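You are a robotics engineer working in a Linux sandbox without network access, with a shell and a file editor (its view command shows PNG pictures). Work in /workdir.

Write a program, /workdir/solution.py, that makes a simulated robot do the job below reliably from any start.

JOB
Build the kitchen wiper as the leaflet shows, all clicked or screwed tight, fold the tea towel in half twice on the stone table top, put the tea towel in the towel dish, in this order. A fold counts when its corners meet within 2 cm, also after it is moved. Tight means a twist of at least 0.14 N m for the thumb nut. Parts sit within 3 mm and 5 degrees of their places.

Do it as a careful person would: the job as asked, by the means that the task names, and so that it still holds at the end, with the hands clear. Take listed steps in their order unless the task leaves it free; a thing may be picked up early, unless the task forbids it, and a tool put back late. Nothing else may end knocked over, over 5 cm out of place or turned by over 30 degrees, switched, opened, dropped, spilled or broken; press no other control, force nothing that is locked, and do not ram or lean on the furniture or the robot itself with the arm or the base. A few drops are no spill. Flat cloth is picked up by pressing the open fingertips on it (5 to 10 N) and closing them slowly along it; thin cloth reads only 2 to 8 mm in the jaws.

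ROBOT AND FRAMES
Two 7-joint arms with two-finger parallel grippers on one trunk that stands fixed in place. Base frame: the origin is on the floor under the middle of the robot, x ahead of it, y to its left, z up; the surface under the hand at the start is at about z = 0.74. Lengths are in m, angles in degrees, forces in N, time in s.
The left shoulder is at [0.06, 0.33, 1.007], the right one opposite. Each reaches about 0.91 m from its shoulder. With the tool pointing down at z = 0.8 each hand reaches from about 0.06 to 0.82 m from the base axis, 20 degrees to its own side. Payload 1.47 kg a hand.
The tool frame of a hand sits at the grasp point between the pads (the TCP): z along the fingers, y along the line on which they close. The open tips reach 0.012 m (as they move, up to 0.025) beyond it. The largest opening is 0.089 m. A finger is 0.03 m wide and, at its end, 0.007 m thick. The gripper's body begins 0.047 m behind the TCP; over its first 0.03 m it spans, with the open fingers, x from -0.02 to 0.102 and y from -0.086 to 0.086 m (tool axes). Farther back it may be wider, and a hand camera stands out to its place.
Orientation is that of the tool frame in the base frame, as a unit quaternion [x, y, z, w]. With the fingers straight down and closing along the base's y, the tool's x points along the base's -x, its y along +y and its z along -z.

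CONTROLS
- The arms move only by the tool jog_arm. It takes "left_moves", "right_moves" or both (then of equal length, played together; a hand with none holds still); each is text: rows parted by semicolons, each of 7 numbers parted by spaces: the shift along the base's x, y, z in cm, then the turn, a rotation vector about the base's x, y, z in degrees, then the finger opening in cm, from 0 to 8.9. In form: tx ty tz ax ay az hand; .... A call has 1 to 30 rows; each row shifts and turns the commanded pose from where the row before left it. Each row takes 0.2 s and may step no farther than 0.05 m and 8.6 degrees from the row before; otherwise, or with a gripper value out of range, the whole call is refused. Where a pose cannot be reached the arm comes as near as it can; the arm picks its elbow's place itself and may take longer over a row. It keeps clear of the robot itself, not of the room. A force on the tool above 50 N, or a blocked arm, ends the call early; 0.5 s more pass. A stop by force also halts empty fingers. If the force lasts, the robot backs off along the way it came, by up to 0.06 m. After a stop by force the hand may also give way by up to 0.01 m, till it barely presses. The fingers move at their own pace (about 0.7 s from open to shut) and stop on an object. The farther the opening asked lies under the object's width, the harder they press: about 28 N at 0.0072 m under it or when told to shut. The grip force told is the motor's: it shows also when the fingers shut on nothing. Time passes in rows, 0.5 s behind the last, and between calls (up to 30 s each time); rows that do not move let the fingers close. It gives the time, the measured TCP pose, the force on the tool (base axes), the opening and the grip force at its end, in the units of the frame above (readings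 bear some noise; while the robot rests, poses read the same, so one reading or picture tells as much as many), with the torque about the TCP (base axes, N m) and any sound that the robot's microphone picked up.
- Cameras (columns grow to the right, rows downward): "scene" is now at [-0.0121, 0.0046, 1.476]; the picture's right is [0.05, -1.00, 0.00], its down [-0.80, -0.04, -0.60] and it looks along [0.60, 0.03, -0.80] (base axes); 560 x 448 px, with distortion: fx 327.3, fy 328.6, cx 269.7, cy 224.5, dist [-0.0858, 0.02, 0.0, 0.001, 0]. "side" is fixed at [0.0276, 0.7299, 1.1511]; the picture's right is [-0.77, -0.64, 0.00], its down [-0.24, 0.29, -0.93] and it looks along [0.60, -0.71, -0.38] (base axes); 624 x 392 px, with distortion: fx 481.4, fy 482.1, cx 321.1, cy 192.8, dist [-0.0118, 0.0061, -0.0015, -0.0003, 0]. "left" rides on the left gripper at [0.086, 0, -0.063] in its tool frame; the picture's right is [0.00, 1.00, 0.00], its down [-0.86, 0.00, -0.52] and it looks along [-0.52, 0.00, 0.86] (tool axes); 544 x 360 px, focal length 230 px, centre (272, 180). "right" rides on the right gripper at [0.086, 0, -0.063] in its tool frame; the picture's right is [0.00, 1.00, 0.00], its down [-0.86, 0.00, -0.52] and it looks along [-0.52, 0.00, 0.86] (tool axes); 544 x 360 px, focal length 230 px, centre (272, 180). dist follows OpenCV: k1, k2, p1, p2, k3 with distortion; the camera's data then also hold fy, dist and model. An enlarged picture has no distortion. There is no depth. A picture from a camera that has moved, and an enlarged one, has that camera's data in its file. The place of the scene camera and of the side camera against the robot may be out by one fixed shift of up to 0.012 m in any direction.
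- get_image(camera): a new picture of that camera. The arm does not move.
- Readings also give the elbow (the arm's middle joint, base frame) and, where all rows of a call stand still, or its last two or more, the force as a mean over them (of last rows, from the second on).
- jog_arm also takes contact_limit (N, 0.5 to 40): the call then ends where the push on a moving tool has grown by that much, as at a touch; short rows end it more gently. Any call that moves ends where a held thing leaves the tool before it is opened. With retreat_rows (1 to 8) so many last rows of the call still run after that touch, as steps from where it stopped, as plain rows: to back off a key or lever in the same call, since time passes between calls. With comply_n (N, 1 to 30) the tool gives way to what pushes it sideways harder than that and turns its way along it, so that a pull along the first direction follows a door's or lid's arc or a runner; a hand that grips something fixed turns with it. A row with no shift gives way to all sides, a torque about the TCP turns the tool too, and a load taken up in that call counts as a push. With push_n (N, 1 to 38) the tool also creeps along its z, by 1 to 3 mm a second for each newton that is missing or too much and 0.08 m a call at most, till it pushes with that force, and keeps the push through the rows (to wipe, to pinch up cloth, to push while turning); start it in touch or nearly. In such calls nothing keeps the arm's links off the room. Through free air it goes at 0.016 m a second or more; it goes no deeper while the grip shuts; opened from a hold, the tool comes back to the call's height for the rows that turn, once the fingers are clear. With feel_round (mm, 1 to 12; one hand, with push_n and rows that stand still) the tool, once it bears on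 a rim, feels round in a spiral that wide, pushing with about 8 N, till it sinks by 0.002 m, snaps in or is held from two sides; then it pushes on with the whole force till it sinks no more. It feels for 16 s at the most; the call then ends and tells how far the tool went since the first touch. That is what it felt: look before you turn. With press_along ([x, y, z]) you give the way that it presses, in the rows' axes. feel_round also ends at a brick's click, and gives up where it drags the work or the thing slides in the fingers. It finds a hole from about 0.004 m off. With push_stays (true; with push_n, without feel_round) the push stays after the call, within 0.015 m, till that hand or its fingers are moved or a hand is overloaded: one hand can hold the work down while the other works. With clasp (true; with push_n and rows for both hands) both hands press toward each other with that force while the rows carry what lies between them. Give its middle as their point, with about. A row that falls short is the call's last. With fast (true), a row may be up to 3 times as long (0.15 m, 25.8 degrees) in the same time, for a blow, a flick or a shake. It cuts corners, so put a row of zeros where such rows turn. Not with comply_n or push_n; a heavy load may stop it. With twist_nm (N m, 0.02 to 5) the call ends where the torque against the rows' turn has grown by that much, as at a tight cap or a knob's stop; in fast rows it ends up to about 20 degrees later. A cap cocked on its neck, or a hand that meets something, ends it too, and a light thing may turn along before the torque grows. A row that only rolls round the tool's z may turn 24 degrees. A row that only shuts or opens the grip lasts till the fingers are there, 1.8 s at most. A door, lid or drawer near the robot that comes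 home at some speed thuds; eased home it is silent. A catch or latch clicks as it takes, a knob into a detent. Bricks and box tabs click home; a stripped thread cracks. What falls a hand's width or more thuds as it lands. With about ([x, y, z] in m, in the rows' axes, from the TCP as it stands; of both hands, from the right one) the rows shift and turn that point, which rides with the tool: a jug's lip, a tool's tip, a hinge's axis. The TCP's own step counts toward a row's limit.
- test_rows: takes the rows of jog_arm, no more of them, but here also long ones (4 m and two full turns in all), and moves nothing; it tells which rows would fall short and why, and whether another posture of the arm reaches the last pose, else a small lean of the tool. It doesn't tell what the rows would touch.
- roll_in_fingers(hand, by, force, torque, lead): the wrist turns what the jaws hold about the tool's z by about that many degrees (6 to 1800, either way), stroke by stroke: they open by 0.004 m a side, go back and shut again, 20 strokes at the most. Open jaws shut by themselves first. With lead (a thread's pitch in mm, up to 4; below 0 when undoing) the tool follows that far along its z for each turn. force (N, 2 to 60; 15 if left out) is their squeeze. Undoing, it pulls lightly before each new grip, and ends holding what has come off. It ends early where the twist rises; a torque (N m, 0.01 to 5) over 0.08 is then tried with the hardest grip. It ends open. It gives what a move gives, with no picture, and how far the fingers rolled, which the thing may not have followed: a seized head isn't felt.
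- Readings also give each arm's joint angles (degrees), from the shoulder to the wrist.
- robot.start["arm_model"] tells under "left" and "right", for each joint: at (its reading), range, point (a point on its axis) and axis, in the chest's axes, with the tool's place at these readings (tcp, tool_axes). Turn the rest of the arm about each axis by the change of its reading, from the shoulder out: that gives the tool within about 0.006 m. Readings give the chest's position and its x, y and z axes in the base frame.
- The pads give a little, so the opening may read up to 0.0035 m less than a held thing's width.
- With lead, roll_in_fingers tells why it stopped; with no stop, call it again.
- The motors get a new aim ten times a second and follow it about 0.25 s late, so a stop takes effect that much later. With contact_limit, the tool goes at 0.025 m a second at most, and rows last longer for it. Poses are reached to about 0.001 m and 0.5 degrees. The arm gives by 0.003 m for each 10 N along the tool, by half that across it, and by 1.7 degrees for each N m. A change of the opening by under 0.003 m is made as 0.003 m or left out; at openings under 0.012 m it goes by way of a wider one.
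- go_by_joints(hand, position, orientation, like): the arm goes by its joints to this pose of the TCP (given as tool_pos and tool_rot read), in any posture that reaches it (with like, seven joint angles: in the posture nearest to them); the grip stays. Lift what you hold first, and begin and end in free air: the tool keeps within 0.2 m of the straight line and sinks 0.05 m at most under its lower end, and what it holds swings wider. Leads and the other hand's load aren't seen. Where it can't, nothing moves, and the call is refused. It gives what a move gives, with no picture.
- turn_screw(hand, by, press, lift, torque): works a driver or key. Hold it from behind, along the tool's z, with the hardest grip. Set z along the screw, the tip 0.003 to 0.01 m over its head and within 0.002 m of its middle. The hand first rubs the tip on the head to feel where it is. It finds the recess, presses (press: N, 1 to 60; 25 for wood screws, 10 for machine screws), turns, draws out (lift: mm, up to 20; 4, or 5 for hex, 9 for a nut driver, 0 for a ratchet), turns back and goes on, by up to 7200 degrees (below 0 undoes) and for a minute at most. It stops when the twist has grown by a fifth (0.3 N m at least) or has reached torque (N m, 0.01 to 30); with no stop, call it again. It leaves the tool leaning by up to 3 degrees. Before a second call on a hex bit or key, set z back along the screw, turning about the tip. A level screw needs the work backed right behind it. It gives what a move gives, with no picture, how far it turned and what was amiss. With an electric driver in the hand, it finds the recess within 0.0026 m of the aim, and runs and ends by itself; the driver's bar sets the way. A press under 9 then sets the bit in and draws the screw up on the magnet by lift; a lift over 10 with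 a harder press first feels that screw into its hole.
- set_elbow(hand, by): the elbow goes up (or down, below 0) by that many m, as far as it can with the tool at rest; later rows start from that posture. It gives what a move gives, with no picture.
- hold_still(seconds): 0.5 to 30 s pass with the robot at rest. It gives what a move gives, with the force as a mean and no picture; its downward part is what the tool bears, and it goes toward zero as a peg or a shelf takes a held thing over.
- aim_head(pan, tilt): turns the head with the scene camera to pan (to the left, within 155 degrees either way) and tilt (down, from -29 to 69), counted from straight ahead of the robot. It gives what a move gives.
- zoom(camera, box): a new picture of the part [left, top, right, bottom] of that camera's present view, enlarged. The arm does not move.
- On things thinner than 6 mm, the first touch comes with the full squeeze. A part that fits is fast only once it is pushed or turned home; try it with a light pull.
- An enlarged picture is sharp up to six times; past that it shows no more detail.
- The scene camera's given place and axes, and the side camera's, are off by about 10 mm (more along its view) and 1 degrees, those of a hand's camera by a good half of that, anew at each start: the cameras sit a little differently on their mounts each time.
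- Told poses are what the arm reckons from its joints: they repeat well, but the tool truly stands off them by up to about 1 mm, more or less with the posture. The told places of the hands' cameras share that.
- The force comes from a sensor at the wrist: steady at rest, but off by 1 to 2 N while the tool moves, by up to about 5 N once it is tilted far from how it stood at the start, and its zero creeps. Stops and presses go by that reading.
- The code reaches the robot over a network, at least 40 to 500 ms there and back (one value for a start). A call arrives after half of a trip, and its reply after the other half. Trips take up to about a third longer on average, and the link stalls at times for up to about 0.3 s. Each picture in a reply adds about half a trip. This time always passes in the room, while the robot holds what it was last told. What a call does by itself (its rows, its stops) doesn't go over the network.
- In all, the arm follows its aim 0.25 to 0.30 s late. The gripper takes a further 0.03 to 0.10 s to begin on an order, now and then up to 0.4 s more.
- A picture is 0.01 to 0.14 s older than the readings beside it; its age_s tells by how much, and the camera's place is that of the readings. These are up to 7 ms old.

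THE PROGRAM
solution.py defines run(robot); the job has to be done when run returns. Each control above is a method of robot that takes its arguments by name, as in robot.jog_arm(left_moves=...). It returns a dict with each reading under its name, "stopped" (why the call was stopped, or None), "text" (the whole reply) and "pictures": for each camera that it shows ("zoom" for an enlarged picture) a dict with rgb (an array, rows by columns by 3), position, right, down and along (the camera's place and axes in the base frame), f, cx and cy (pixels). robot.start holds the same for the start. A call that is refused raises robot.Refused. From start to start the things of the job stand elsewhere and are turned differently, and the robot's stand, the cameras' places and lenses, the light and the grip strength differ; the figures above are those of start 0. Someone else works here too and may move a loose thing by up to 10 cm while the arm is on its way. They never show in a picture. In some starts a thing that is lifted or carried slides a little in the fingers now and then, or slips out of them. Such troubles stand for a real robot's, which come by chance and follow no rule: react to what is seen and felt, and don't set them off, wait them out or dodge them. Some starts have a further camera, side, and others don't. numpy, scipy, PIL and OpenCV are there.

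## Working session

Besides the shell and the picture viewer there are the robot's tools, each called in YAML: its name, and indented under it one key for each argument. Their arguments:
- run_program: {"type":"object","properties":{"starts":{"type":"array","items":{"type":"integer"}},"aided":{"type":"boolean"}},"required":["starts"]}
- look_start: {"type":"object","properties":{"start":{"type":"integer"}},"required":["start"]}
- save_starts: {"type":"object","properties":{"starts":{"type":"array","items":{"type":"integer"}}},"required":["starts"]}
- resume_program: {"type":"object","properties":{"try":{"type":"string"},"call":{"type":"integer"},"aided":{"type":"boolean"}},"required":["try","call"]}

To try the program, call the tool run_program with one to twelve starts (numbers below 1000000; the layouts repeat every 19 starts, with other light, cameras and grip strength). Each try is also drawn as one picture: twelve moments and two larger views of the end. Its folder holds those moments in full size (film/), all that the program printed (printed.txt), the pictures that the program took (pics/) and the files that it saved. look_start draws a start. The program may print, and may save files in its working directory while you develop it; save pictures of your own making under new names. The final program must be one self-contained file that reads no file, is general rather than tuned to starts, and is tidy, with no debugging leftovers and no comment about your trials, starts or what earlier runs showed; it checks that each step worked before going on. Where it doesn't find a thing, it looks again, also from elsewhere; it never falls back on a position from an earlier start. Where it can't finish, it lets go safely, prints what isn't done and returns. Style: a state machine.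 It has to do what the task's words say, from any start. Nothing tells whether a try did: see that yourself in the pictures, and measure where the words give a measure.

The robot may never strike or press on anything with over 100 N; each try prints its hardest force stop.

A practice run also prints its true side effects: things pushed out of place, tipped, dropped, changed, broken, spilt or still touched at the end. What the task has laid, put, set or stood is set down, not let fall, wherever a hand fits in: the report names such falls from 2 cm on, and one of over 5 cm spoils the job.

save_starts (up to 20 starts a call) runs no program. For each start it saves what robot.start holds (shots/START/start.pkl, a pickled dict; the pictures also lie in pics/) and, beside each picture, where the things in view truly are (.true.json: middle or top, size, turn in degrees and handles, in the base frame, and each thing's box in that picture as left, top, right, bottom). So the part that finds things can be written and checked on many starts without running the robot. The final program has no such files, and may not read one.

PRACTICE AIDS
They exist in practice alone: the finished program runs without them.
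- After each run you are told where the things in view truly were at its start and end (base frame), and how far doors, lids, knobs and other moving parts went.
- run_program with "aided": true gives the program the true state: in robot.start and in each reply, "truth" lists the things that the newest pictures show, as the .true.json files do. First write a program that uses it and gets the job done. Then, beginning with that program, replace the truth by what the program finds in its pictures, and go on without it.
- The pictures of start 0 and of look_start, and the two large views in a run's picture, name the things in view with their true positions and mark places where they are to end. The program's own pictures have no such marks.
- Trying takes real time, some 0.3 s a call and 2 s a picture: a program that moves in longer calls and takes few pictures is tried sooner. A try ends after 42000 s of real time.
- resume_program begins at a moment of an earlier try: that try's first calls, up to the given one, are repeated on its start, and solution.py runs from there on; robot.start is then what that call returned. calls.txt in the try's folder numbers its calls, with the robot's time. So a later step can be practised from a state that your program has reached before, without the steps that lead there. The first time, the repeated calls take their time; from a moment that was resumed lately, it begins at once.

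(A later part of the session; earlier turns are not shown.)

```bash
cd /workdir/dev; cat p70_cloth.py p71_towel.py
```

```text
# ---------------------------------------------------------------- seeing the tea towel

TOWEL_WIDTH, TOWEL_LENGTH = 0.253, 0.358
CLOTH_Z = TABLE_Z + MM


def left_of(direction):
    return np.cross(UP, direction)


def fitted_line(points):
    """A point and the direction of the line along most of the points, and how far they stray from it."""
    x, y, *middle = cv2.fitLine((points[:, :2] / MM).astype(np.float32), cv2.DIST_HUBER, 0.7, 0.01, 0.01)[:, 0]
    point, direction = at_height(np.array(middle) * MM, CLOTH_Z), np.array([x, y, 0.0])
    direction *= np.sign(direction @ (points[-1] - points[0]))
    return point, direction, np.sqrt(np.mean(((points - point) @ left_of(direction)) ** 2))


def crossing(point, direction, other_point, other_direction):
    normal = left_of(other_direction)
    return point + direction * ((other_point - point) @ normal) / (direction @ normal)


@dataclass(eq=False)
class Corner:
    """A bend in the towel's outline, and the directions in which the outline goes on and back from it.

    `index` is its place on the outline. `merit` tells how much it looks like one of the cloth's own
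    corners, and `way` is 1 if the short edge of such a corner follows it on the outline, else -1.
    """

    pos: np.ndarray
    onward: np.ndarray
    backward: np.ndarray
    index: int
    way: int
    merit: float = 0.0

    def inside(self, inset):
        return self.pos + inset * (self.onward + self.backward)


@dataclass
class Edge:
    """A stretch of the outline between two bends, taken for an edge of the cloth or a part of one."""

    ends: tuple
    is_short: bool
    seen_length: float

    @property
    def length(self):
        return TOWEL_WIDTH if self.is_short else TOWEL_LENGTH

    @property
    def depth(self):
        """How far the towel hangs down from this stretch."""
        return math.hypot(TOWEL_WIDTH + TOWEL_LENGTH - self.length, max(0.0, self.length - self.seen_length))

    @property
    def merit(self):
        share = self.seen_length / self.length
        return min(share, 1 / share) * (0.4 + sum(math.sqrt(corner.merit) for corner in self.ends))


class Cloth:
    """The towel as seen from above: its outline, a point each mm and anticlockwise, and its free corners."""

    def __init__(self, plan, mask):
        self.plan, self.mask = plan, mask
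        self.points = plan.points(mask)
        self.middle, self.area = self.points.mean(axis=0), len(self.points) * plan.step ** 2
        contour = cv2.findContours(mask.astype(np.uint8), cv2.RETR_EXTERNAL, cv2.CHAIN_APPROX_NONE)[0][0][:, 0]
        outline = ndimage.gaussian_filter1d(np.array([plan.point(*pixel) for pixel in contour]), 1.2, 0, mode="wrap")
        if np.cross(outline, np.roll(outline, -1, axis=0))[:, 2].sum() < 0:
            outline = outline[::-1]
        marks = np.cumsum(np.linalg.norm(outline - np.roll(outline, 1, axis=0), axis=1))
        self.outline = np.stack([np.interp(np.arange(0, marks[-1], MM), marks, axis, period=marks[-1])
                                 for axis in outline.T], axis=1)
        self.green = plan.mask("green") & mask
        self.stripes = ndimage.binary_erosion(mask, iterations=2) & ~self.green
        self.bends = self.find_bends()
        self.corners = [bend for bend in self.bends if bend.merit]
        self.edges = self.find_edges()

    @property
    def lies_open(self):
        return self.area / (TOWEL_WIDTH * TOWEL_LENGTH)

    def along(self, index, first, last):
        """The outline from so many mm after a place on it to so many; below 0 is before it."""
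        steps = np.arange(first, last, 1 if last > first else -1)
        return self.outline[(index + steps) % len(self.outline)]

    def length_between(self, first, last):
        count = (last - first) % len(self.outline)
        way = self.outline[np.linspace(first, first + count, count // 20 + 2).astype(int) % len(self.outline)]
        return np.linalg.norm(np.diff(way, axis=0), axis=1).sum()

    def nearest(self, point):
        """The place on the outline that is nearest to a point."""
        return np.argmin(np.linalg.norm(self.outline - point, axis=1))

    def find_bends(self):
        before, after = (np.roll(self.outline, shift, axis=0) - self.outline for shift in (18, -18))
        angles = np.degrees(np.arctan2(np.cross(after, before)[:, 2], (after * before).sum(axis=1))) % 360
        outer = (angles < 140) & (angles == ndimage.minimum_filter1d(angles, 41, mode="wrap"))
        inner = (angles > 215) & (angles == ndimage.maximum_filter1d(angles, 41, mode="wrap"))
        bends = [max((self.corner_at(index, way) for way in (1, -1)), key=lambda corner: corner.merit)
                 for index in np.flatnonzero(outer | inner)]
        return [bend if bend.merit > 0.3 and angles[bend.index] < 128 else replace(bend, pos=self.outline[bend.index], merit=0.0)
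                for bend in bends]

    def corner_at(self, index, way):
        """A real corner is square, sharp and green, and has a stripe a little way from its short edge."""
        short_point, short, short_stray = fitted_line(self.along(index, 6 * way, 42 * way))
        long_point, long, long_stray = fitted_line(self.along(index, -6 * way, -42 * way))
        skew = abs(short @ long)
        pos = crossing(short_point, short, long_point, long) if skew < 0.8 else self.outline[index]
        grid = pos + np.arange(6, 40)[:, None, None] * MM * short + np.arange(4, 52)[:, None] * MM * long
        green = self.plan.sample(self.green, grid[:, :18]).mean()
        stripe = self.plan.sample(self.stripes, grid[:, 22:]).mean(axis=0).max()
        blunt = max(0.0, distance(pos, self.outline[self.nearest(pos)]) - 0.004)
        flaws = (skew / 0.65) ** 2 + (short_stray ** 2 + long_stray ** 2 + blunt ** 2) / 0.003 ** 2
        return Corner(pos, *(short, long)[::way], index, way, green ** 2 * stripe * math.exp(-flaws))

    def find_edges(self):
        """The stretches from each real corner to the next one, and the smooth stretches between bends."""
        edges = {}
        for bends in (self.bends, self.corners):
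            for first, second in zip(bends, bends[1:] + bends[:1]):
                is_short = first.way == 1 if first.merit > second.merit else second.merit > 0 and second.way == -1
                edge = Edge((first, second), is_short, self.length_between(first.index, second.index) + 0.004)
                whole = first.way != second.way and 0.6 < edge.seen_length / edge.length < 1.08
                if edge.seen_length > 0.15 and (whole or bends is self.bends):
                    edges[edge.ends] = edge
        return list(edges.values())

    def rectangle(self):
        """The four corners of the spread towel. One that is turned in lies mirrored in the outline."""
        box, corners = self.box(0.0), []
        for back, pos, on in zip(np.roll(box, 1, axis=0), box, np.roll(box, -1, axis=0)):
            index, way = self.nearest(pos), 1 if distance(on, pos) < distance(back, pos) else -1
            missing = self.outline[index] - pos
            if missing @ unit(self.middle - pos) < 0.006:
                guess = Corner(pos, unit(on - pos), unit(back - pos), index, way, 0.1)
            else:
                guess = Corner(pos + 2 * missing, unit(on - pos), unit(back - pos), index, way)
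            found = [corner for corner in self.corners if corner.way == way and distance(corner.pos, pos) < 0.12]
            corners.append(max([guess, *found], key=lambda corner: corner.merit))
        return corners

    def border(self, point, direction):
        """Where the way from a point on the towel leaves it."""
        way = point + np.arange(0, 0.4, MM / 2)[:, None] * direction
        return way[np.argmin(self.plan.sample(self.mask, way))]

    def box(self, side):
        """The corners of the four straight lines round a folded towel, anticlockwise from the ends of one side."""
        middle, _, angle = cv2.minAreaRect((self.outline[:, :2] / MM).astype(np.float32))
        lines = []
        for turn in (-90, 0, 90, 180):
            outwards = heading(side + wrap(angle - side, 90) + turn)
            out, along = ((self.outline - at_height(middle, 0) * MM) @ axis for axis in (outwards, left_of(outwards)))
            lines.append(fitted_line(self.outline[(out > 0) & (abs(along) < 0.75 * abs(along).max())])[:2])
        return np.array([crossing(*line, *next_line) for line, next_line in zip(lines, lines[1:] + lines[:1])])


# ---------------------------------------------------------------- handling cloth

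NO_LEAN = np.zeros(3)
ARM_GAP, MAKE_ROOM, CLOTH_HOVER = 0.135, (0, 9, 18, 27), 0.055
PINCH_OPENING, PINCH_FORCE = 0.035, 8
LANDING, UNROLL = 0.007, 0.042
HANG, HAUL_TILT, TUFT_HEIGHT = 0.23, 30, 0.014


def fingertips(opening):
    """The corners of the fingers' ends, in the tool frame."""
    half = opening / 2 / MM + 7
    return block((-15, 15), (-half, half), (tip_length(opening) / MM,))


def tip_of(tool, opening=0.0):
    """The middle of the fingertips, at the height of their lowest edge."""
    tips = tool.world(fingertips(opening))
    return at_height(tips.mean(axis=0), tips[:, 2].min())


def tip_frame(tip, yaw, lean=NO_LEAN, opening=0.0):
    tool = tool_frame(np.zeros(3), yaw, lean)
    return tool.shifted(tip - tip_of(tool, opening))


def reaching(arm, tip, yaw, lean, least=0):
    """The pose with shut fingertips at a point, leant outwards as far as the arm needs it; else None."""
    for extra in range(least, 50, 3):
        pose = tip_frame(tip, yaw, lean + lean_towards(arm.azimuth(tip), extra))
        if can_take(arm, pose):
            return pose
        if arm.spare_reach(pose) == -1:
            break
    return None


def arms_gap(stage):
    """The distance between the two arms' middle lines when they have these poses."""
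    balls = [arm.balls(pose) for arm, pose in stage.items()]
    return spatial.distance.cdist(*balls).min() if len(balls) == 2 else np.inf


@dataclass
class Pinch:
    """Where and how a hand gathers a ridge of cloth; the ridge runs along `yaw`."""

    arm: Arm
    tip: np.ndarray
    yaw: float
    pitch: float
    opening: float

    @property
    def pose(self):
        return tip_frame(self.tip, self.yaw, lean_towards(self.yaw, self.pitch), self.opening)

    @property
    def cost(self):
        return abs(self.pitch) / 10 + abs(self.arm.roll(self.pose) - 180) / 90


def near_first(pinches):
    return sorted(pinches, key=lambda pinch: pinch.tip[0])


@dataclass
class Hold:
    """One hand or two on an edge or a crease of the towel.

    A stage of its way is (x, y, z, line, span, tilt): the middle between the fingertips, the bearing
    from the first hand to the second, their distance, and the fingers' lean to the left of that line.
    """

    pinches: list
    line: float
    span: float
    drop: float
    slack: float = 0.0
    crosswise: bool = False

    @property
    def arms(self):
        return [pinch.arm for pinch in self.pinches]

    @property
    def start(self):
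        tips = [pinch.tip for pinch in self.pinches]
        return np.array([*np.mean(tips, axis=0) + 0.03 * UP, self.line, min(distance(tips[0], tips[-1]), self.span), 0.0])

    def poses(self, stage):
        """The hands' poses at a stage, or None if they cannot take it. The nearer one leans out of the other arm's way."""
        line, span, tilt = stage[3:]
        splay = np.clip((0.16 - span) / 0.003, 0, 20) * (len(self.pinches) - 1)
        for room in MAKE_ROOM:
            poses = {}
            for pinch, side in zip(self.pinches, (-1, 1)):
                yaw = line + 90 * self.crosswise + 180 * round((pinch.yaw - self.line - 90 * self.crosswise) / 180)
                offset, lean = side * span / 2 * heading(line), lean_towards(line + 90, tilt) + lean_towards(line, -side * splay)
                poses[pinch.arm] = reaching(pinch.arm, stage[:3] + offset, yaw, lean, room * (offset[0] < 0))
            if not all(poses.values()):
                break
            if arms_gap(poses) > ARM_GAP:
                return poses
        return None

    def way(self, *stages):
        """The poses at short steps through the stages."""
        yield self.poses(stages[0])
        for start, end in zip(stages, stages[1:]):
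            count = math.ceil(max(np.linalg.norm((end - start)[:3]) / 0.06, *abs(end - start)[[3, 5]] / 15, 1))
            yield from map(self.poses, np.linspace(start, end, count + 1)[1:])


@dataclass
class Lay:
    """A way to lay hanging cloth down: the hands move along `course` and finish at `end`."""

    hold: Hold
    end: np.ndarray
    course: float
    line: float
    drag: float = 0.045
    tilt: float = 0.0
    unrolls: bool = False

    def stages(self, span):
        """From hanging free to landed; a last step back lays the flap beyond the fingers out ahead."""
        hold, ahead = self.hold, heading(self.course)
        hanging = self.end - (hold.drop + self.drag) * ahead + (hold.drop + 0.015) * UP
        steps = [(hanging, 0), ((hanging + self.end) / 2, 0)]
        steps += [(self.end + 0.01 * (ahead + UP), 0), (self.end - 0.003 * UP, 0)] if self.unrolls else [(self.end, self.tilt)]
        return [np.array([*middle, self.line, span, tilt * np.sign(wrap(self.line - self.course))]) for middle, tilt in steps]

    def may_reach(self, ends):
        """For each place to end at, whether the hands' distances from their shoulders leave a chance."""
        hold, ahead, chance = self.hold, heading(self.course), np.ones(len(ends), bool)
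        for arm, side in zip(hold.arms, (-1, 1)):
            tips = (ends + side * hold.span / 2 * heading(self.line) - arm.shoulder)[:, :2]
            for along, farthest in ((UNROLL * self.unrolls, 0.715 if self.unrolls else 0.85), (-hold.drop - self.drag, 0.88)):
                chance &= abs(np.linalg.norm(tips + along * ahead[:2], axis=1) - (farthest + NEAREST) / 2) < (farthest - NEAREST) / 2
        return chance

    def lands_upright(self):
        poses = self.hold.poses(self.stages(self.hold.span)[-1])
        return all(pose.tilt < 0.5 and can_take(arm, pose.shifted(UNROLL * heading(self.course)))
                   for arm, pose in poses.items())

    @property
    def lift(self):
        start = self.hold.start
        hanging = self.stages(start[4])[0]
        risen = start + 0.2 * (hanging - start)
        risen[2] = min(hanging[2], start[2] + 0.15)
        return [start, risen, hanging]

    def footprint(self, width):
        """Points on the place where the cloth will lie."""
        along, across = np.meshgrid(np.linspace(-self.hold.drop, 0.03 + UNROLL * self.unrolls, 16),
                                    np.linspace(-width / 2, width / 2, 16))
        return Frame.level(self.end, self.course).world(np.c_[along.ravel(), across.ravel(), 0 * along.ravel()])


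@dataclass
class Haul:
    """A way to lay hanging layers down so that they do not fan out.

    They are let down beside the table, at `outside` along x, and then drawn up over its edge
    along `course`, with the fingertips at `height`. The hand leans the way that it pulls.
    """

    hold: Hold
    outside: float
    end: np.ndarray
    course: float
    line: float
    height: float

    @property
    def stages(self):
        """From hanging free to landed."""
        ahead, tilt = heading(self.course), HAUL_TILT * np.sign(wrap(self.line - self.course))
        beside = at_height(self.end - (self.end[0] - self.outside) / ahead[0] * ahead, TABLE_Z)
        arrived = at_height(self.end - 0.6 * (TABLE_Z + self.height - self.end[2]) * ahead, TABLE_Z + self.height)
        return [np.array([*tip, self.line, 0.0, tilt])
                for tip in (beside + HANG * UP, beside + self.height * UP, arrived, self.end)]

    @property
    def lift(self):
        start, risen = self.hold.start, self.hold.start
        risen[2] = TABLE_Z + HANG
        return [start, risen, self.stages[0]]

    @property
    def way(self):
        return self.hold.way(*self.lift, *self.stages[1:])

    @property
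    def cost(self):
        """It is best to turn the hand little, and to keep the wrist far from the ends of its turn."""
        strain = max(abs(arm.roll(pose) - 180) for stage in self.way for arm, pose in stage.items())
        return strain + abs(self.line - self.hold.line) / 2


class ClothHands:
    """Pinches, slides, hangs and lays down cloth."""

    def __init__(self, hands):
        self.hands, self.bench, self.body = hands, hands.bench, hands.body
        self.cloth = None
        self.obstacles = None
        self.false_alarm = False

    def is_free(self, stage, opening=0.0):
        """Whether the hands keep clear of each other and of the things on the table."""
        return bool(stage) and arms_gap(stage) > ARM_GAP and all(
            hand_gaps(pose, opening, self.obstacles).min() > 0.008 for pose in stage.values())

    def is_passable(self, way):
        before = None
        for stage in way:
            if not self.is_free(stage) or (before and any(
                    abs(arm.roll(stage[arm]) - arm.roll(before[arm])) > 90 for arm in stage)):
                return False
            before = stage
        return True

    def pinches(self, arm, tip, ridge, pitches=(0, 7, -7, 14, -14), opening=PINCH_OPENING, z=CLOTH_Z):
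        """The ways in which a hand can pinch at a place, with its camera to either side."""
        found = []
        for turn, sign in ((0, 1), (180, -1)):
            ways = (Pinch(arm, at_height(tip, z), ridge + turn, sign * pitch, opening) for pitch in pitches)
            found += itertools.islice((way for way in ways if can_take(arm, way.pose.raised(CLOTH_HOVER))
                                       and self.is_free({arm: way.pose}, opening)), 1)
        return sorted(found, key=lambda pinch: pinch.cost)

    def pairs(self, tips, ridges):
        """The ways in which the two hands can pinch at two places, best first."""
        pairs = [pair for arms in (self.body.arms, self.body.arms[::-1])
                 for pair in itertools.product(*map(self.pinches, arms, tips, ridges)) if self.aside(*near_first(pair))]
        return sorted(pairs, key=lambda pair: sum(pinch.cost - 10 * pinch.tip[1] * pinch.arm.shoulder[1] for pinch in pair))

    @staticmethod
    def aside(pinch, other):
        """The pose in which a hand that has pinched leaves room for the other one, or None."""
        tilt = np.clip((0.24 - distance(pinch.tip, other.tip)) / 0.003, 0, 30)
        lean = lean_towards(pinch.yaw, pinch.pitch) + lean_towards(bearing(other.tip - pinch.tip), tilt)
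        poses = (reaching(pinch.arm, pinch.tip + 0.008 * UP, pinch.yaw, lean, room) for room in MAKE_ROOM)
        return next((pose for pose in poses if pose and all(
            arms_gap({pinch.arm: pose, other.arm: other.pose.raised(height)}) > ARM_GAP for height in (0, CLOTH_HOVER))), None)

    def hover(self, arm, pose, opening, alone):
        """Bring a hand over the towel, and make sure that the towel still lies as it was seen."""
        self.hands.go(arm, pose.raised(CLOTH_HOVER), opening, alone)
        cloth, place = self.cloth, at_height(tip_of(pose, opening), CLOTH_Z)
        plan = Plan(self.hands.eyes[arm].look([place], 0.09), place - 0.08, place + 0.08, cloth.plan.z, 2 * MM,
                    self.bench.blinds)
        steep = plan.seen & (plan.slant < 1.2)
        points, green = plan.points(steep), plan.mask("green")[steep]
        inside = cloth.plan.sample(ndimage.binary_erosion(cloth.green, iterations=4), points)
        outside = ~cloth.plan.sample(ndimage.binary_dilation(cloth.mask, iterations=6), points)
        mismatch = np.mean((inside & ~green) | (outside & green))
        log("  hover", round(mismatch, 3))
        if mismatch > 0.12 and not self.false_alarm:
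            self.false_alarm = True
            raise Lost("the towel seems to have been moved")

    def touch_down(self, arm, pose, force, thickness=0.012):
        if arm.lower(pose.raised(-0.005), force) > thickness + 0.005:
            raise Lost("the fingers met something on their way to the towel")

    def pinch(self, pinch, force=PINCH_FORCE):
        """Press both fingertips evenly on the cloth and shut them along it."""
        arm = pinch.arm
        arm.reach(pinch.pose.raised(0.015))
        arm.stay(2)
        idle_force, idle_torque = arm.force, arm.torque
        self.touch_down(arm, pinch.pose, 3)
        arm.push(force)
        for _ in range(4):
            tip, load = tip_of(arm.aim, pinch.opening), arm.force - idle_force
            torque = arm.torque - idle_torque - np.cross(tip - arm.aim.pos, load)
            uneven = torque @ heading(pinch.yaw) / max(load[2], 1) / (pinch.opening / 2 + 0.0035)
            log("  uneven", round(uneven, 2), (tip - pinch.tip) * 1000)
            if abs(uneven) < 0.45:
                break
            turn = turn_by(0.7 * np.clip(uneven, -1, 1) * heading(pinch.yaw))
            arm.move(Frame(tip + turn @ (arm.aim.pos - tip), turn @ arm.aim.axes), push_n=force)
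            arm.stay(2, push_n=force)
        arm.shut_slowly(force)
        arm.back_off(0.006)
        self.check_grip([arm], "did not pinch up the towel")
        if arm.reading("finger_force") < 12:
            raise Setback(f"the {arm.side} hand does not hold the towel firmly")

    def grip_ridge(self, pinch):
        """Put the open fingers round a standing ridge, just over the cloth, and shut them."""
        arm = pinch.arm
        arm.reach(pinch.pose.raised(0.025), opening=pinch.opening)
        if arm.lower(pinch.pose, 5) > 0.005:
            raise Lost("the fingers met something on their way to the towel")
        arm.stay(opening=0.0)
        self.check_grip([arm], "missed the ridge of the towel")

    def scoop(self, pinch, outwards):
        """Hold folded cloth down with one finger, and fold its crease up against that finger with the other."""
        arm = pinch.arm
        tool = tool_frame(np.zeros(3), pinch.yaw, lean_towards(pinch.yaw, pinch.pitch) + lean_towards(outwards + 180, 4))
        side = -np.sign(tool.axes[:, 1] @ heading(outwards))
        openings = np.arange(pinch.opening, 0.0115, -0.004)
        poses = [tool.shifted(pinch.tip - tool.world([0, side * opening / 2, tip_length(opening)]))
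                 for opening in [*openings, 0.006, 0.006]]
        self.hover(arm, poses[0], pinch.opening, alone=True)
        arm.reach(poses[0].raised(0.02))
        self.touch_down(arm, poses[0], 3)
        poses = [pose.raised(arm.pose.pos[2] - poses[0].pos[2]) for pose in poses[1:]]
        self.body.call("jog_arm", **{f"{arm.side}_moves": arm.rows(poses, [*openings, 0.0])})
        arm.aim, arm.opening = poses[-1], 0.0
        self.check_grip([arm], "did not scoop up the towel")

    def take(self, hold):
        """Make the pinches of a hold, one hand after the other."""
        first, *others = near_first(hold.pinches)
        self.hover(first.arm, first.pose, first.opening, alone=True)
        self.pinch(first)
        for second in others:
            first.arm.move(self.aside(first, second), step=0.01)
            self.hands.go(second.arm, second.pose.raised(CLOTH_HOVER), second.opening, alone=False)
            self.pinch(second)

    @staticmethod
    def check_grip(arms, failure="lost the towel"):
        for arm in arms:
            if not arm.holds_something:
                raise Lost(f"the {arm.side} hand {failure}")

    def follow(self, hold, stages, step):
        way = [stage for stage in hold.way(*stages) if stage]
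        stopped = self.body.move_together(way, step)["stopped"]
        self.check_grip(hold.arms)
        if stopped or any(np.linalg.norm(arm.pose.pos - arm.aim.pos) > 0.012 for arm in hold.arms):
            for arm in hold.arms:
                arm.aim = arm.pose
            raise Setback("the towel did not get where it was carried")

    def stretch(self, hold, stage):
        """Draw the hands apart until the cloth between them is taut; returns their distance."""
        taut = stage.copy()
        taut[4] = hold.span + hold.slack + 0.008
        self.body.play({arm: [arm.aim] * 2 for arm in hold.arms})
        self.body.move_together([hold.poses(taut) or hold.poses(stage)], 0.001, contact_limit=1.5)
        self.check_grip(hold.arms)
        span = distance(*(tip_of(arm.pose) for arm in hold.arms))
        log("  span", round(span, 4), round(hold.span, 4))
        return span

    def hang_and_lay(self, lay):
        hold = lay.hold
        self.follow(hold, lay.lift, 0.025)
        span = self.stretch(hold, lay.lift[-1]) if len(hold.pinches) == 2 else 0.0
        shot(self.body, "hang")
        self.follow(hold, lay.stages(span), 0.012)
        shot(self.body, "laid")

    def hang_and_haul(self, haul):
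        hold, (arm,) = haul.hold, haul.hold.arms
        self.follow(hold, haul.lift, 0.02)
        arm.stay(5)
        gaps(self.body, "hang", haul)
        self.follow(hold, haul.stages[:2], 0.025)
        shot(self.body, "beside")
        self.follow(hold, haul.stages[1:3], 0.012)
        gaps(self.body, "hauled", haul)
        if arm.lower(hold.poses(haul.stages[3])[arm], 4, 0.012) > 0.008:
            raise Lost("the fingers met something where the towel was to lie")
        gaps(self.body, "landed", haul)

    def unroll(self, lay):
        """Undo the pinches: press on the cloth, and open the fingers while they draw it on."""
        arms = lay.hold.arms
        for arm in arms:
            arm.lower(arm.aim.raised(-0.008), 2)
        self.body.play({arm: [arm.aim] * 2 for arm in arms}, push_n=5)
        shares = np.linspace(0, 1, 9)[1:]
        openings = list(np.interp(shares, (0.125, 1), (0.013, PINCH_OPENING + 0.006)))
        moves = {f"{arm.side}_moves": arm.rows([arm.aim.shifted(share * UNROLL * heading(lay.course)) for share in shares], openings)
                 for arm in arms}
        self.body.call("jog_arm", push_n=5, **moves)
        for arm in arms:
            arm.aim, arm.opening = arm.pose, openings[-1]
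        shot(self.body, "unrolled")
        for arm in arms:
            arm.back_off(0.04)

    def release(self, arms):
        """Open the fingers a little and draw them off the cloth along their length."""
        for arm in arms:
            arm.opening = arm.width + 0.012
        self.body.play({arm: [arm.aim] for arm in arms})
        for back, up in ((0.035, 0.0), (0.0, 0.03)):
            self.body.move_together([{arm: arm.aim.shifted(up * UP - back * arm.aim.axes[:, 2]) for arm in arms}], 0.01)

    def put_down(self):
        """Lay whatever the hands still hold of the towel on the table, and let go of it."""
        arms = [arm for arm in self.body.arms if arm.holds_something]
        if not arms:
            return
        tip = np.mean([tip_of(arm.aim) for arm in arms], axis=0)
        if tip[2] > TABLE_Z + 0.03 or tip[0] < self.bench.front:
            for arm in set(self.body.arms) - set(arms):
                self.hands.get_clear(arm)
                self.hands.park(arm)
            over = np.array([self.bench.front + 0.1, np.clip(tip[1], -0.1, 0.1), max(tip[2], TABLE_Z + 0.07)])
            shifts = [at_height(tip, over[2]) - tip, over - tip]
            self.body.move_together([{arm: arm.aim.shifted(shift) for arm in arms} for shift in shifts], 0.02)
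            shift = np.array([0.15, 0.0, TABLE_Z + TUFT_HEIGHT - over[2]])
            self.body.move_together([{arm: arm.aim.shifted(shift) for arm in arms}], 0.012, contact_limit=5)
        self.release(arms)

    def presses(self, arm, start, end):
        """The poses with which shut fingers can slide cloth from one place to another, best first."""
        found = []
        for roll, tilt in itertools.product((180, 120, 240), (0, 15, 30)):
            yaw, lean = arm.azimuth(start) + roll, lean_towards(arm.azimuth(start), tilt)
            poses = [tip_frame(at_height(point, CLOTH_Z), yaw, lean) for point in (start, end)]
            if all(can_take(arm, pose.raised(CLOTH_HOVER)) and self.is_free({arm: pose}) for pose in poses):
                found.append((tilt + abs(roll - 180) / 10, arm, *poses))
        return found

    def slide(self, *strokes, thickness=0.012):
        """Slide places on the towel over the table, each from a start to an end, a hand for each."""
        ways = [way for arms in (self.body.arms, self.body.arms[::-1])
                for way in itertools.product(*(self.presses(arm, *stroke) for arm, stroke in zip(arms, strokes)))
                if arms_gap({arm: pose for _, arm, pose, _ in way}) > ARM_GAP + 0.02]
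        if not ways or np.min(strokes, axis=(0, 1))[0] < self.bench.front + 0.005:
            return False
        way = min(ways, key=lambda way: sum(cost + 50 * distance(pose.pos, arm.shoulder) for cost, arm, pose, _ in way))
        for index, (_, arm, start, _) in enumerate(way):
            self.hover(arm, start, 0.0, alone=index == 0)
        for _, arm, start, _ in way:
            arm.reach(start.raised(thickness + 0.003))
            self.touch_down(arm, start, 2, thickness)
        self.body.play({arm: [arm.aim] * 2 for _, arm, _, _ in way}, push_n=4)
        self.body.move_together([{arm: arm.aim.shifted(end.pos - start.pos) for _, arm, start, end in way}],
                                0.004 if len(way) == 2 else 0.01, push_n=4)
        for _, arm, _, _ in way:
            arm.back_off(0.04)
        return True
```

```bash
cd /workdir/dev; cat p72_fold.py
```

```text
# ---------------------------------------------------------------- folding the tea towel

CORNER_INSET, FLAP = 0.02, 0.03
RIDGE_OPENING, RIDGE_PITCH, RIDGE_HEIGHT = 0.05, 12, 0.007
SCOOP_OPENING, SCOOP_BITE, TAIL = 0.04, 0.028, 0.157
DISH_FLOOR = 0.004
TRIED = np.array([0, 1, 3, 6, 10, 16, 25, 40, 60, 90])


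class Folder:
    """Knows how the towel is spread, folded and put away."""

    def __init__(self, hands):
        self.hands, self.bench, self.body = hands, hands.bench, hands.body
        self.fingers = ClothHands(hands)
        self.arm = hands.body.right
        self.place = None
        self.folds, self.crease = 0, None
        self.tows = self.hauls = 0
        self.strokes = []
        self.chance = np.random.default_rng(0)
        self.spreadings = 0

    @property
    def cloth(self):
        return self.fingers.cloth

    def views_of(self, place):
        """Pictures of a place from two sides, each taken from as near as the right hand gets."""
        lookouts = []
        for offset in (-0.12, 0.06):
            over = at_height(place, 1.06) + offset * heading(90)
            beyond = max(0.0, distance(over, self.arm.shoulder) - 0.6)
            azimuth = self.arm.azimuth(over)
            lean = lean_towards(azimuth, min(30.0, beyond / 0.006))
            lookouts.append(tool_frame(over - beyond * heading(azimuth), max(90.0, azimuth + 50), lean))
        return self.hands.tour(self.arm, lookouts)

    def cloth_in(self, views, place):
        """The towel as the views show it round a place, or None."""
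        bench = self.bench
        low, high = np.maximum(place[:2] - 0.4, (bench.front - 0.1, -1)), place[:2] + 0.4
        plan = functools.reduce(Plan.take_in, [Plan(view, low, high, CLOTH_Z + 2 * MM * self.folds, MM, bench.blinds) for view in views])
        dark = plan.under(bench.dish.frame.world(1.3 * DISH_SOLID))
        dark[:max(0, round((bench.front - low[0]) / MM))] = True
        patches = blobs(towel_mask(plan, dark) & plan.seen, 0.005 / MM ** 2)
        return Cloth(plan, max(patches, key=np.sum)) if patches else None

    def look(self):
        """Find the towel where it was left, or else anywhere on the table."""
        bench = self.bench
        middle = bench.front + 0.2
        places = [bench.towel.mean(axis=0) if self.place is None else self.place,
                  *(np.array([middle, y, TABLE_Z]) for y in (0.0, -0.35, 0.2))]
        for place in places:
            for _ in range(2):
                cloth = self.cloth_in(self.views_of(place), place)
                if cloth and distance(cloth.middle, place) < 0.12:
                    self.fingers.false_alarm &= distance(cloth.middle, place) < 0.004
                    self.fingers.cloth, self.place = cloth, cloth.middle
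                    self.fingers.obstacles = bench.obstacles(towel=False)
                    seen(self.body, cloth)
                    return
                if cloth is None:
                    break
                place = cloth.middle
        raise Lost("the tea towel was not found")

    def find_dish(self):
        self.bench.dish = find_dish(self.views_of(self.bench.dish.middle), self.bench)

    def has_room(self, points, overhang=0.0):
        """For each row of points, whether cloth can lie on all of them."""
        bench, step = self.bench, 0.005
        free = np.ones((260, 400), bool)
        cell = lambda points: tuple(np.moveaxis(np.clip((points[..., :2] + (0, 1)) / step, 0, (259, 399)).astype(int), -1, 0))
        sheet = bench.leaflet.sheet(60, 45)
        free[cell(np.vstack([bench.obstacles(towel=False), sheet + 0.05 * bench.leaflet.foot.axes[:, 0]]))] = False
        free = ndimage.distance_transform_edt(free) > 0.03 / step
        return (free[cell(points)] & (points[..., 0] > bench.front - overhang) & (points[..., 1] < bench.left_end)).all(axis=-1)

    def best_lay(self, holds, width, best_course, sides, overhang=0.0, drags=(0.045,), **style):
        """The cheapest way to lay the towel on a free place that one of the holds can go.

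        `sides` are the courses that may be taken, counted from the line between the hands.
        """
        ends = np.stack(np.meshgrid(self.bench.front + np.arange(0.03, 0.5, 0.015), np.arange(-0.3, 0.3, 0.03),
                                    TABLE_Z + LANDING), axis=-1).reshape(-1, 3)
        kinds = [Lay(hold, np.zeros(3), hold.line + turn + side, hold.line + turn, **style)
                 for hold in holds for turn in range(-180, 180, 15) for side in sides]
        lays = []
        for kind in kinds:
            prints = kind.footprint(width) + ends[:, None]
            costs = (self.middle_cost(prints) + abs(kind.line - kind.hold.line) / 180 + sum(pinch.cost for pinch in kind.hold.pinches) / 3
                     + (0 if best_course is None else abs(wrap(kind.course - best_course)) / 30))
            usable = np.flatnonzero(self.has_room(prints, overhang) & kind.may_reach(ends))
            lays += [(costs[index] + rank / 2, replace(kind, end=ends[index], drag=drag))
                     for index in usable[np.argsort(costs[usable])][TRIED[TRIED < len(usable)]] for rank, drag in enumerate(drags)]
        for count, (_, lay) in enumerate(sorted(lays, key=lambda option: option[0])):
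            stages = lay.stages(lay.hold.span)
            if (all(self.fingers.is_passable(lay.hold.way(*part)) for part in (stages[-1:], stages[:1], stages, lay.lift))
                    and (lay.lands_upright() or not lay.unrolls)):
                log("  lay", lay.end, round(lay.course), round(lay.line - lay.hold.line), lay.drag, "tried", count)
                self.place = lay.footprint(width).mean(axis=0)
                return lay
        return None

    def middle_cost(self, prints):
        """How far each footprint is from where both hands reach it well."""
        middles = prints.mean(axis=1)
        farthest = np.maximum(prints[..., 0].max(axis=1) - 0.68, 0)
        nearest = np.maximum(max(0.33, self.bench.front + 0.03) - prints[..., 0].min(axis=1), 0)
        return np.hypot(middles[:, 0] - 0.52, middles[:, 1]) / 0.15 + farthest / 0.06 + nearest / 0.04

    def pinch_places(self, edge):
        """For both ends of an edge: the nearest place on the outline with room to pinch, the pinch's tip and its ridge."""
        cloth, places = self.cloth, []
        for corner, way in zip(edge.ends, (1, -1)):
            for inset in range(round(CORNER_INSET / MM) - 2, 65, 5):
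                index = (corner.index + way * inset) % len(cloth.outline)
                along = fitted_line(cloth.along(index, -12 * way, 25 * way))[1] * way
                frame = Frame.level(cloth.outline[index], bearing(along))
                if cloth.plan.sample(cloth.mask, frame.world(block((-11, 0, 11), (6, 30, 54), (0,)))).all():
                    break
            places.append((index, frame.world([0, FLAP, 0]), frame.yaw))
        return list(zip(*places))

    def spread(self, edge):
        """Hang the towel from the ends of an edge and lay it down flat; returns whether the hands can."""
        places, tips, ridges = self.pinch_places(edge)
        slack = np.clip(edge.length - edge.seen_length, 0.0, 0.025)
        holds = [Hold(list(pair), bearing(tips[1] - tips[0]), self.cloth.length_between(*places), edge.depth - FLAP - PINCH_OPENING / 2, slack)
                 for pair in self.fingers.pairs(tips, ridges)]
        lay = self.best_lay(holds, edge.seen_length, 0, [-90], 0.06, (0.09, 0.045), unrolls=True)
        if lay:
            self.tows = 0
            self.fingers.take(lay.hold)
            self.fingers.hang_and_lay(lay)
            self.fingers.unroll(lay)
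        return bool(lay)

    def tow(self, places, ridges):
        """Draw the whole towel to where it lies on the table and the hands can pinch these places on it.

        Returns whether there was a better place and a hand that could.
        """
        cloth = self.cloth
        shifts = np.stack(np.meshgrid(np.arange(-0.2, 0.2, 0.01), np.arange(-0.3, 0.3, 0.02), 0.0), axis=-1).reshape(-1, 3)
        outlines = cloth.outline[::10] + shifts[:, None]
        reaches = np.array([[np.hypot(*(place + shifts - arm.shoulder)[:, :2].T) for place in places] for arm in self.body.arms])
        strains = np.maximum(abs(reaches - 0.5) - 0.15, 0)
        costs = (np.minimum(strains[0, 0] + strains[1, 1], strains[0, 1] + strains[1, 0])
                 + 0.3 * abs(np.mean(places, axis=0)[1] + shifts[:, 1]) + 0.2 * np.linalg.norm(shifts, axis=1)
                 + 5 * np.maximum(self.bench.front + 0.025 - outlines[..., 0].min(axis=1), 0) + ~self.has_room(outlines))
        best = shifts[np.argsort(costs)[:min(60, 1 + np.sum(costs < 1))]]
        shift = next((shift for shift in best if self.fingers.pairs(np.array(places) + shift, ridges)), best[0])
        log("  tow", shift)
        if np.linalg.norm(shift) < 0.015 or self.tows >= 3:
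            return False
        start = cloth.border(cloth.middle, unit(shift)) - (0.025 if cloth.lies_open > 0.7 else 0.04) * unit(shift)
        self.tows, self.place = self.tows + 1, cloth.middle + shift
        return self.fingers.slide((start, start + shift), thickness=0.012 if cloth.lies_open > 0.8 else 0.04)

    def shake_out(self):
        """Lift the towel by one corner, or by a point that sticks out, and lay it down anew."""
        cloth = self.cloth
        bends = sorted(cloth.bends, key=lambda bend: -(bend.merit + distance(bend.pos, cloth.middle) / 0.2 + self.chance.random()))
        for point in [bend.pos + 0.034 * unit(cloth.middle - bend.pos) for bend in bends] + [cloth.middle]:
            ridge = bearing(point - cloth.middle)
            holds = [Hold([pinch], ridge + 90, 0.0, 0.4, crosswise=True)
                     for arm in self.body.arms for pinch in self.fingers.pinches(arm, point, ridge)]
            lay = self.best_lay(holds, 0.18, None, [-90])
            if lay:
                self.tows = 0
                self.fingers.take(lay.hold)
                self.fingers.hang_and_lay(lay)
                return self.fingers.release(lay.hold.arms)
        raise Setback("no hand can get at the tea towel")

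    def open_up(self):
        """Do the most promising thing to get the crumpled towel open; the longer it takes, the more is left to chance."""
        self.strokes.clear()
        self.spreadings += 1
        edges = sorted(self.cloth.edges, key=lambda edge: -edge.merit * (1 + self.chance.random() * (self.spreadings - 1) / 15))
        log("  edges", [(round(edge.merit, 2), edge.is_short, round(edge.seen_length, 3)) for edge in edges])
        for group in ([edge for edge in edges if edge.merit > 0.75 * edges[0].merit], edges):
            if any(map(self.spread, group)) or (group and self.tow(*self.pinch_places(group[0])[1:])):
                return
        self.shake_out()

    def slack_lines(self, corners):
        """The edges and diagonals of the spread towel that fall short, worst first, and by how much."""
        lines = [(index, (index + 1) % 4, *((TOWEL_WIDTH, 0.003) if corner.way == 1 else (TOWEL_LENGTH, 0.005)))
                 for index, corner in enumerate(corners)]
        lines += [(index, index + 2, math.hypot(TOWEL_WIDTH, TOWEL_LENGTH), 0.009) for index in (0, 1)]
        slacks = [((first, second), length - distance(corners[first].pos, corners[second].pos), allowed)
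                  for first, second, length, allowed in lines]
        log("  slack", [round(1000 * slack, 1) for _, slack, _ in slacks], [round(float(corner.merit), 2) for corner in corners])
        lenience = 1 + min(len(self.strokes), 4) / 3
        return {ends: slack for ends, slack, allowed in sorted(slacks, key=lambda line: line[2] - line[1]) if slack > lenience * allowed}

    def tauten(self, corners, line, slacks):
        """Slide two corners apart until the cloth between them is taut; the one that lies farther in goes farther."""
        blames = np.array([0.004 + sum(slack for other, slack in slacks.items() if end in other and other != line) for end in line])
        strokes = []
        for (corner, other), share in zip(itertools.permutations([corners[end] for end in line]), blames / blames.sum()):
            start = corner.inside(CORNER_INSET if corner.merit else -0.005)
            strokes.append((start, start + (share * slacks[line] + 0.003) * unit(corner.pos - other.pos)))
        return self.fingers.slide(*strokes)

    def untuck(self, corner, other, slack):
        """Slide the cloth away from where it is tucked under, which rolls the tuck out."""
        if corner.merit:
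            pull = slack * unit(other.pos - corner.pos)
            start = corner.inside(0.025) + pull
        else:
            pull = corner.pos - self.cloth.outline[corner.index]
            start = corner.inside(0.018)
        return self.fingers.slide((start, start + 2 * pull + 0.015 * unit(pull)))

    def smooth(self):
        """Work on the worst flaw of the spread towel; returns whether it has one that the hands get at.

        A line that stays short when it is pulled has a tuck at one of its ends.
        """
        corners = self.cloth.rectangle()
        slacks = self.slack_lines(corners)
        last_place, last_slack = self.strokes[-1] if self.strokes else (None, np.inf)
        done = [place for place, _ in self.strokes]
        for line, slack in slacks.items():
            end, other = sorted(line, key=lambda end: (corners[end].merit > 0, done.count(end), corners[end].merit))
            stuck = line == last_place and slack > max(last_slack - 0.004, 0.012)
            if (stuck or not (corners[end].merit or end in done[-2:])) and self.untuck(corners[end], corners[other], slack):
                log("  untucked", end)
                self.strokes.append((end, slack))
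                return True
            if self.tauten(corners, line, slacks):
                log("  tautened", line)
                self.strokes.append((line, slack))
                return True
        return False

    def lies_flat(self):
        corners = self.cloth.rectangle()
        return all(corner.merit for corner in corners) and max(self.slack_lines(corners).values(), default=0.0) < 0.01

    def crease_places(self, inset):
        """The places on the spread towel's long middle line at this distance from its short edges, and the line's bearings."""
        corners = self.cloth.rectangle()
        chords = [(first.pos, second.pos) for first, second in zip(corners, corners[1:] + corners[:1]) if first.way == 1]
        return ([(first + second) / 2 + inset * left_of(unit(second - first)) for first, second in chords],
                [bearing(second - first) + 90 for first, second in chords])

    def fold_lengthwise(self):
        """Lift the towel by its long middle line and lay it down doubled; returns whether the hands can."""
        for inset in (0.024, 0.045):
            tips, ridges = self.crease_places(inset)
            holds = [Hold(list(pair), bearing(tips[1] - tips[0]), TOWEL_LENGTH - 2 * inset, (TOWEL_WIDTH - PINCH_OPENING) / 2)
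                     for pair in self.fingers.pairs(tips, ridges)]
            lay = self.best_lay(holds, TOWEL_LENGTH, 180, [-90, 90], tilt=45)
            if lay:
                self.strokes.clear()
                self.fingers.take(lay.hold)
                self.fingers.hang_and_lay(lay)
                self.fingers.release(lay.hold.arms)
                self.folds, self.crease = 1, lay.course
                return True
        return False

    def excess(self):
        """How much wider than a neatly folded towel the outline is; infinite if it has another shape."""
        box = self.cloth.box(self.crease)
        sides = np.linalg.norm(np.roll(box, -1, axis=0) - box, axis=1)
        log("  size", sides * 1000)
        widths, lengths = (sides[1::2], sides[::2]) if self.folds == 1 else (sides[::2], sides[1::2])
        if np.all(abs(lengths - TOWEL_LENGTH / self.folds + 0.006) < 0.018 * self.folds) and widths.min() > 0.11:
            return widths.max() - TOWEL_WIDTH / 2
        return np.inf

    def lies_in_dish(self):
        places = self.bench.dish.frame.local(self.cloth.outline)[:, :2]
        return inside_convex(DISH_SOLID[hull_order(DISH_SOLID[:, :2]), :2], places, 0.0).all()

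    def best_haul(self, grips, goals, height):
        """The best way to haul the towel to the first goal that allows it; a goal is an end and a course."""
        for end, course in goals:
            hauls = [Haul(Hold([pinch], pinch.yaw, 0.0, TAIL), self.bench.front - 0.04, end, course, line, height)
                     for pinch in grips for line in course + np.arange(-450, 631, 180) if abs(line - pinch.yaw) < 200]
            hauls = [haul for haul in hauls if self.fingers.is_passable(haul.way)]
            if hauls:
                haul = min(hauls, key=lambda haul: haul.cost)
                log("  haul", end, round(course), round(haul.hold.line), round(haul.line), round(haul.cost))
                return haul
        raise Setback("the hand cannot draw the towel over the table's edge")

    def haul_onto_table(self, grips):
        obstacles = self.bench.obstacles(sheet=False, towel=False)
        ends = np.array([(self.bench.front + 0.21, y, TABLE_Z + TUFT_HEIGHT) for y in (-0.1, -0.05, -0.15, 0, -0.2, 0.05, 0.1)])
        taken = intrudes(obstacles, ends, 0, [block((-220, 40), (-95, 95), (0,))])
        return self.best_haul(grips, [(end, 0.0) for end in ends[~taken]], 0.035)

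    def haul(self, haul):
        self.place = haul.end - 0.07 * heading(haul.course)
        self.fingers.hang_and_haul(haul)
        self.fingers.release([self.arm])
        self.folds, self.crease = 2, haul.course

    def fold_crosswise(self):
        """Gather a ridge across the doubled towel, lift the towel by it and haul it onto the table."""
        fingers = self.fingers
        _, _, first, second = self.cloth.box(self.crease)
        middle, inwards = (first + second) / 2, left_of(unit(first - second))
        crease = self.cloth.border(middle - 0.06 * inwards, -inwards)
        pinches = {pinch.yaw: pinch for pinch in
                   fingers.pinches(self.arm, crease + 0.021 * inwards, bearing(inwards), (RIDGE_PITCH,), RIDGE_OPENING)}
        tip = at_height((crease + middle) / 2, TABLE_Z + RIDGE_HEIGHT)
        haul = self.haul_onto_table([replace(pinch, tip=tip, pitch=0.0) for pinch in pinches.values()])
        pinch, (grip,) = pinches[haul.hold.line], haul.hold.pinches
        fingers.hover(self.arm, pinch.pose, pinch.opening, alone=True)
        fingers.pinch(pinch, 10)
        self.arm.stay(opening=RIDGE_OPENING)
        self.arm.move(self.arm.aim.raised(0.03))
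        fingers.grip_ridge(grip)
        shot(self.body, "gripped")
        self.hauls = 0
        self.haul(haul)

    def scoop_and_haul(self, choose):
        """Scoop the twice folded towel up by its last crease; `choose` gives the haul for the possible grips."""
        box = self.cloth.box(self.crease + 180)
        first, second = (box[end] + (TOWEL_LENGTH / 2 - SCOOP_BITE) * unit(box[3 - end] - box[end]) for end in (0, 1))
        tip, ridge = (first + second) / 2, bearing(second - first)
        self.fingers.obstacles = self.bench.obstacles(self.bench.dish, towel=False)
        haul = choose(self.fingers.pinches(self.arm, tip, ridge, opening=SCOOP_OPENING, z=TABLE_Z + 0.006))
        self.fingers.scoop(haul.hold.pinches[0], ridge + 90)
        self.haul(haul)

    def even_out(self):
        """Haul the twice folded towel onto the table once more, which lines its layers up."""
        self.hauls += 1
        self.scoop_and_haul(self.haul_onto_table)

    def stow(self):
        """Haul the twice folded towel from the table's edge over the rim into the dish."""
        dish = self.bench.dish.frame
        courses = np.clip(wrap(dish.yaw, 180) / 2, -15, 15) + np.array([0, 6, -6, 12, -12])
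        goals = [(dish.pos + 0.07 * heading(course) + (TUFT_HEIGHT + DISH_FLOOR) * UP, course) for course in courses]
        self.scoop_and_haul(lambda grips: self.best_haul(grips, goals, 0.07))
```

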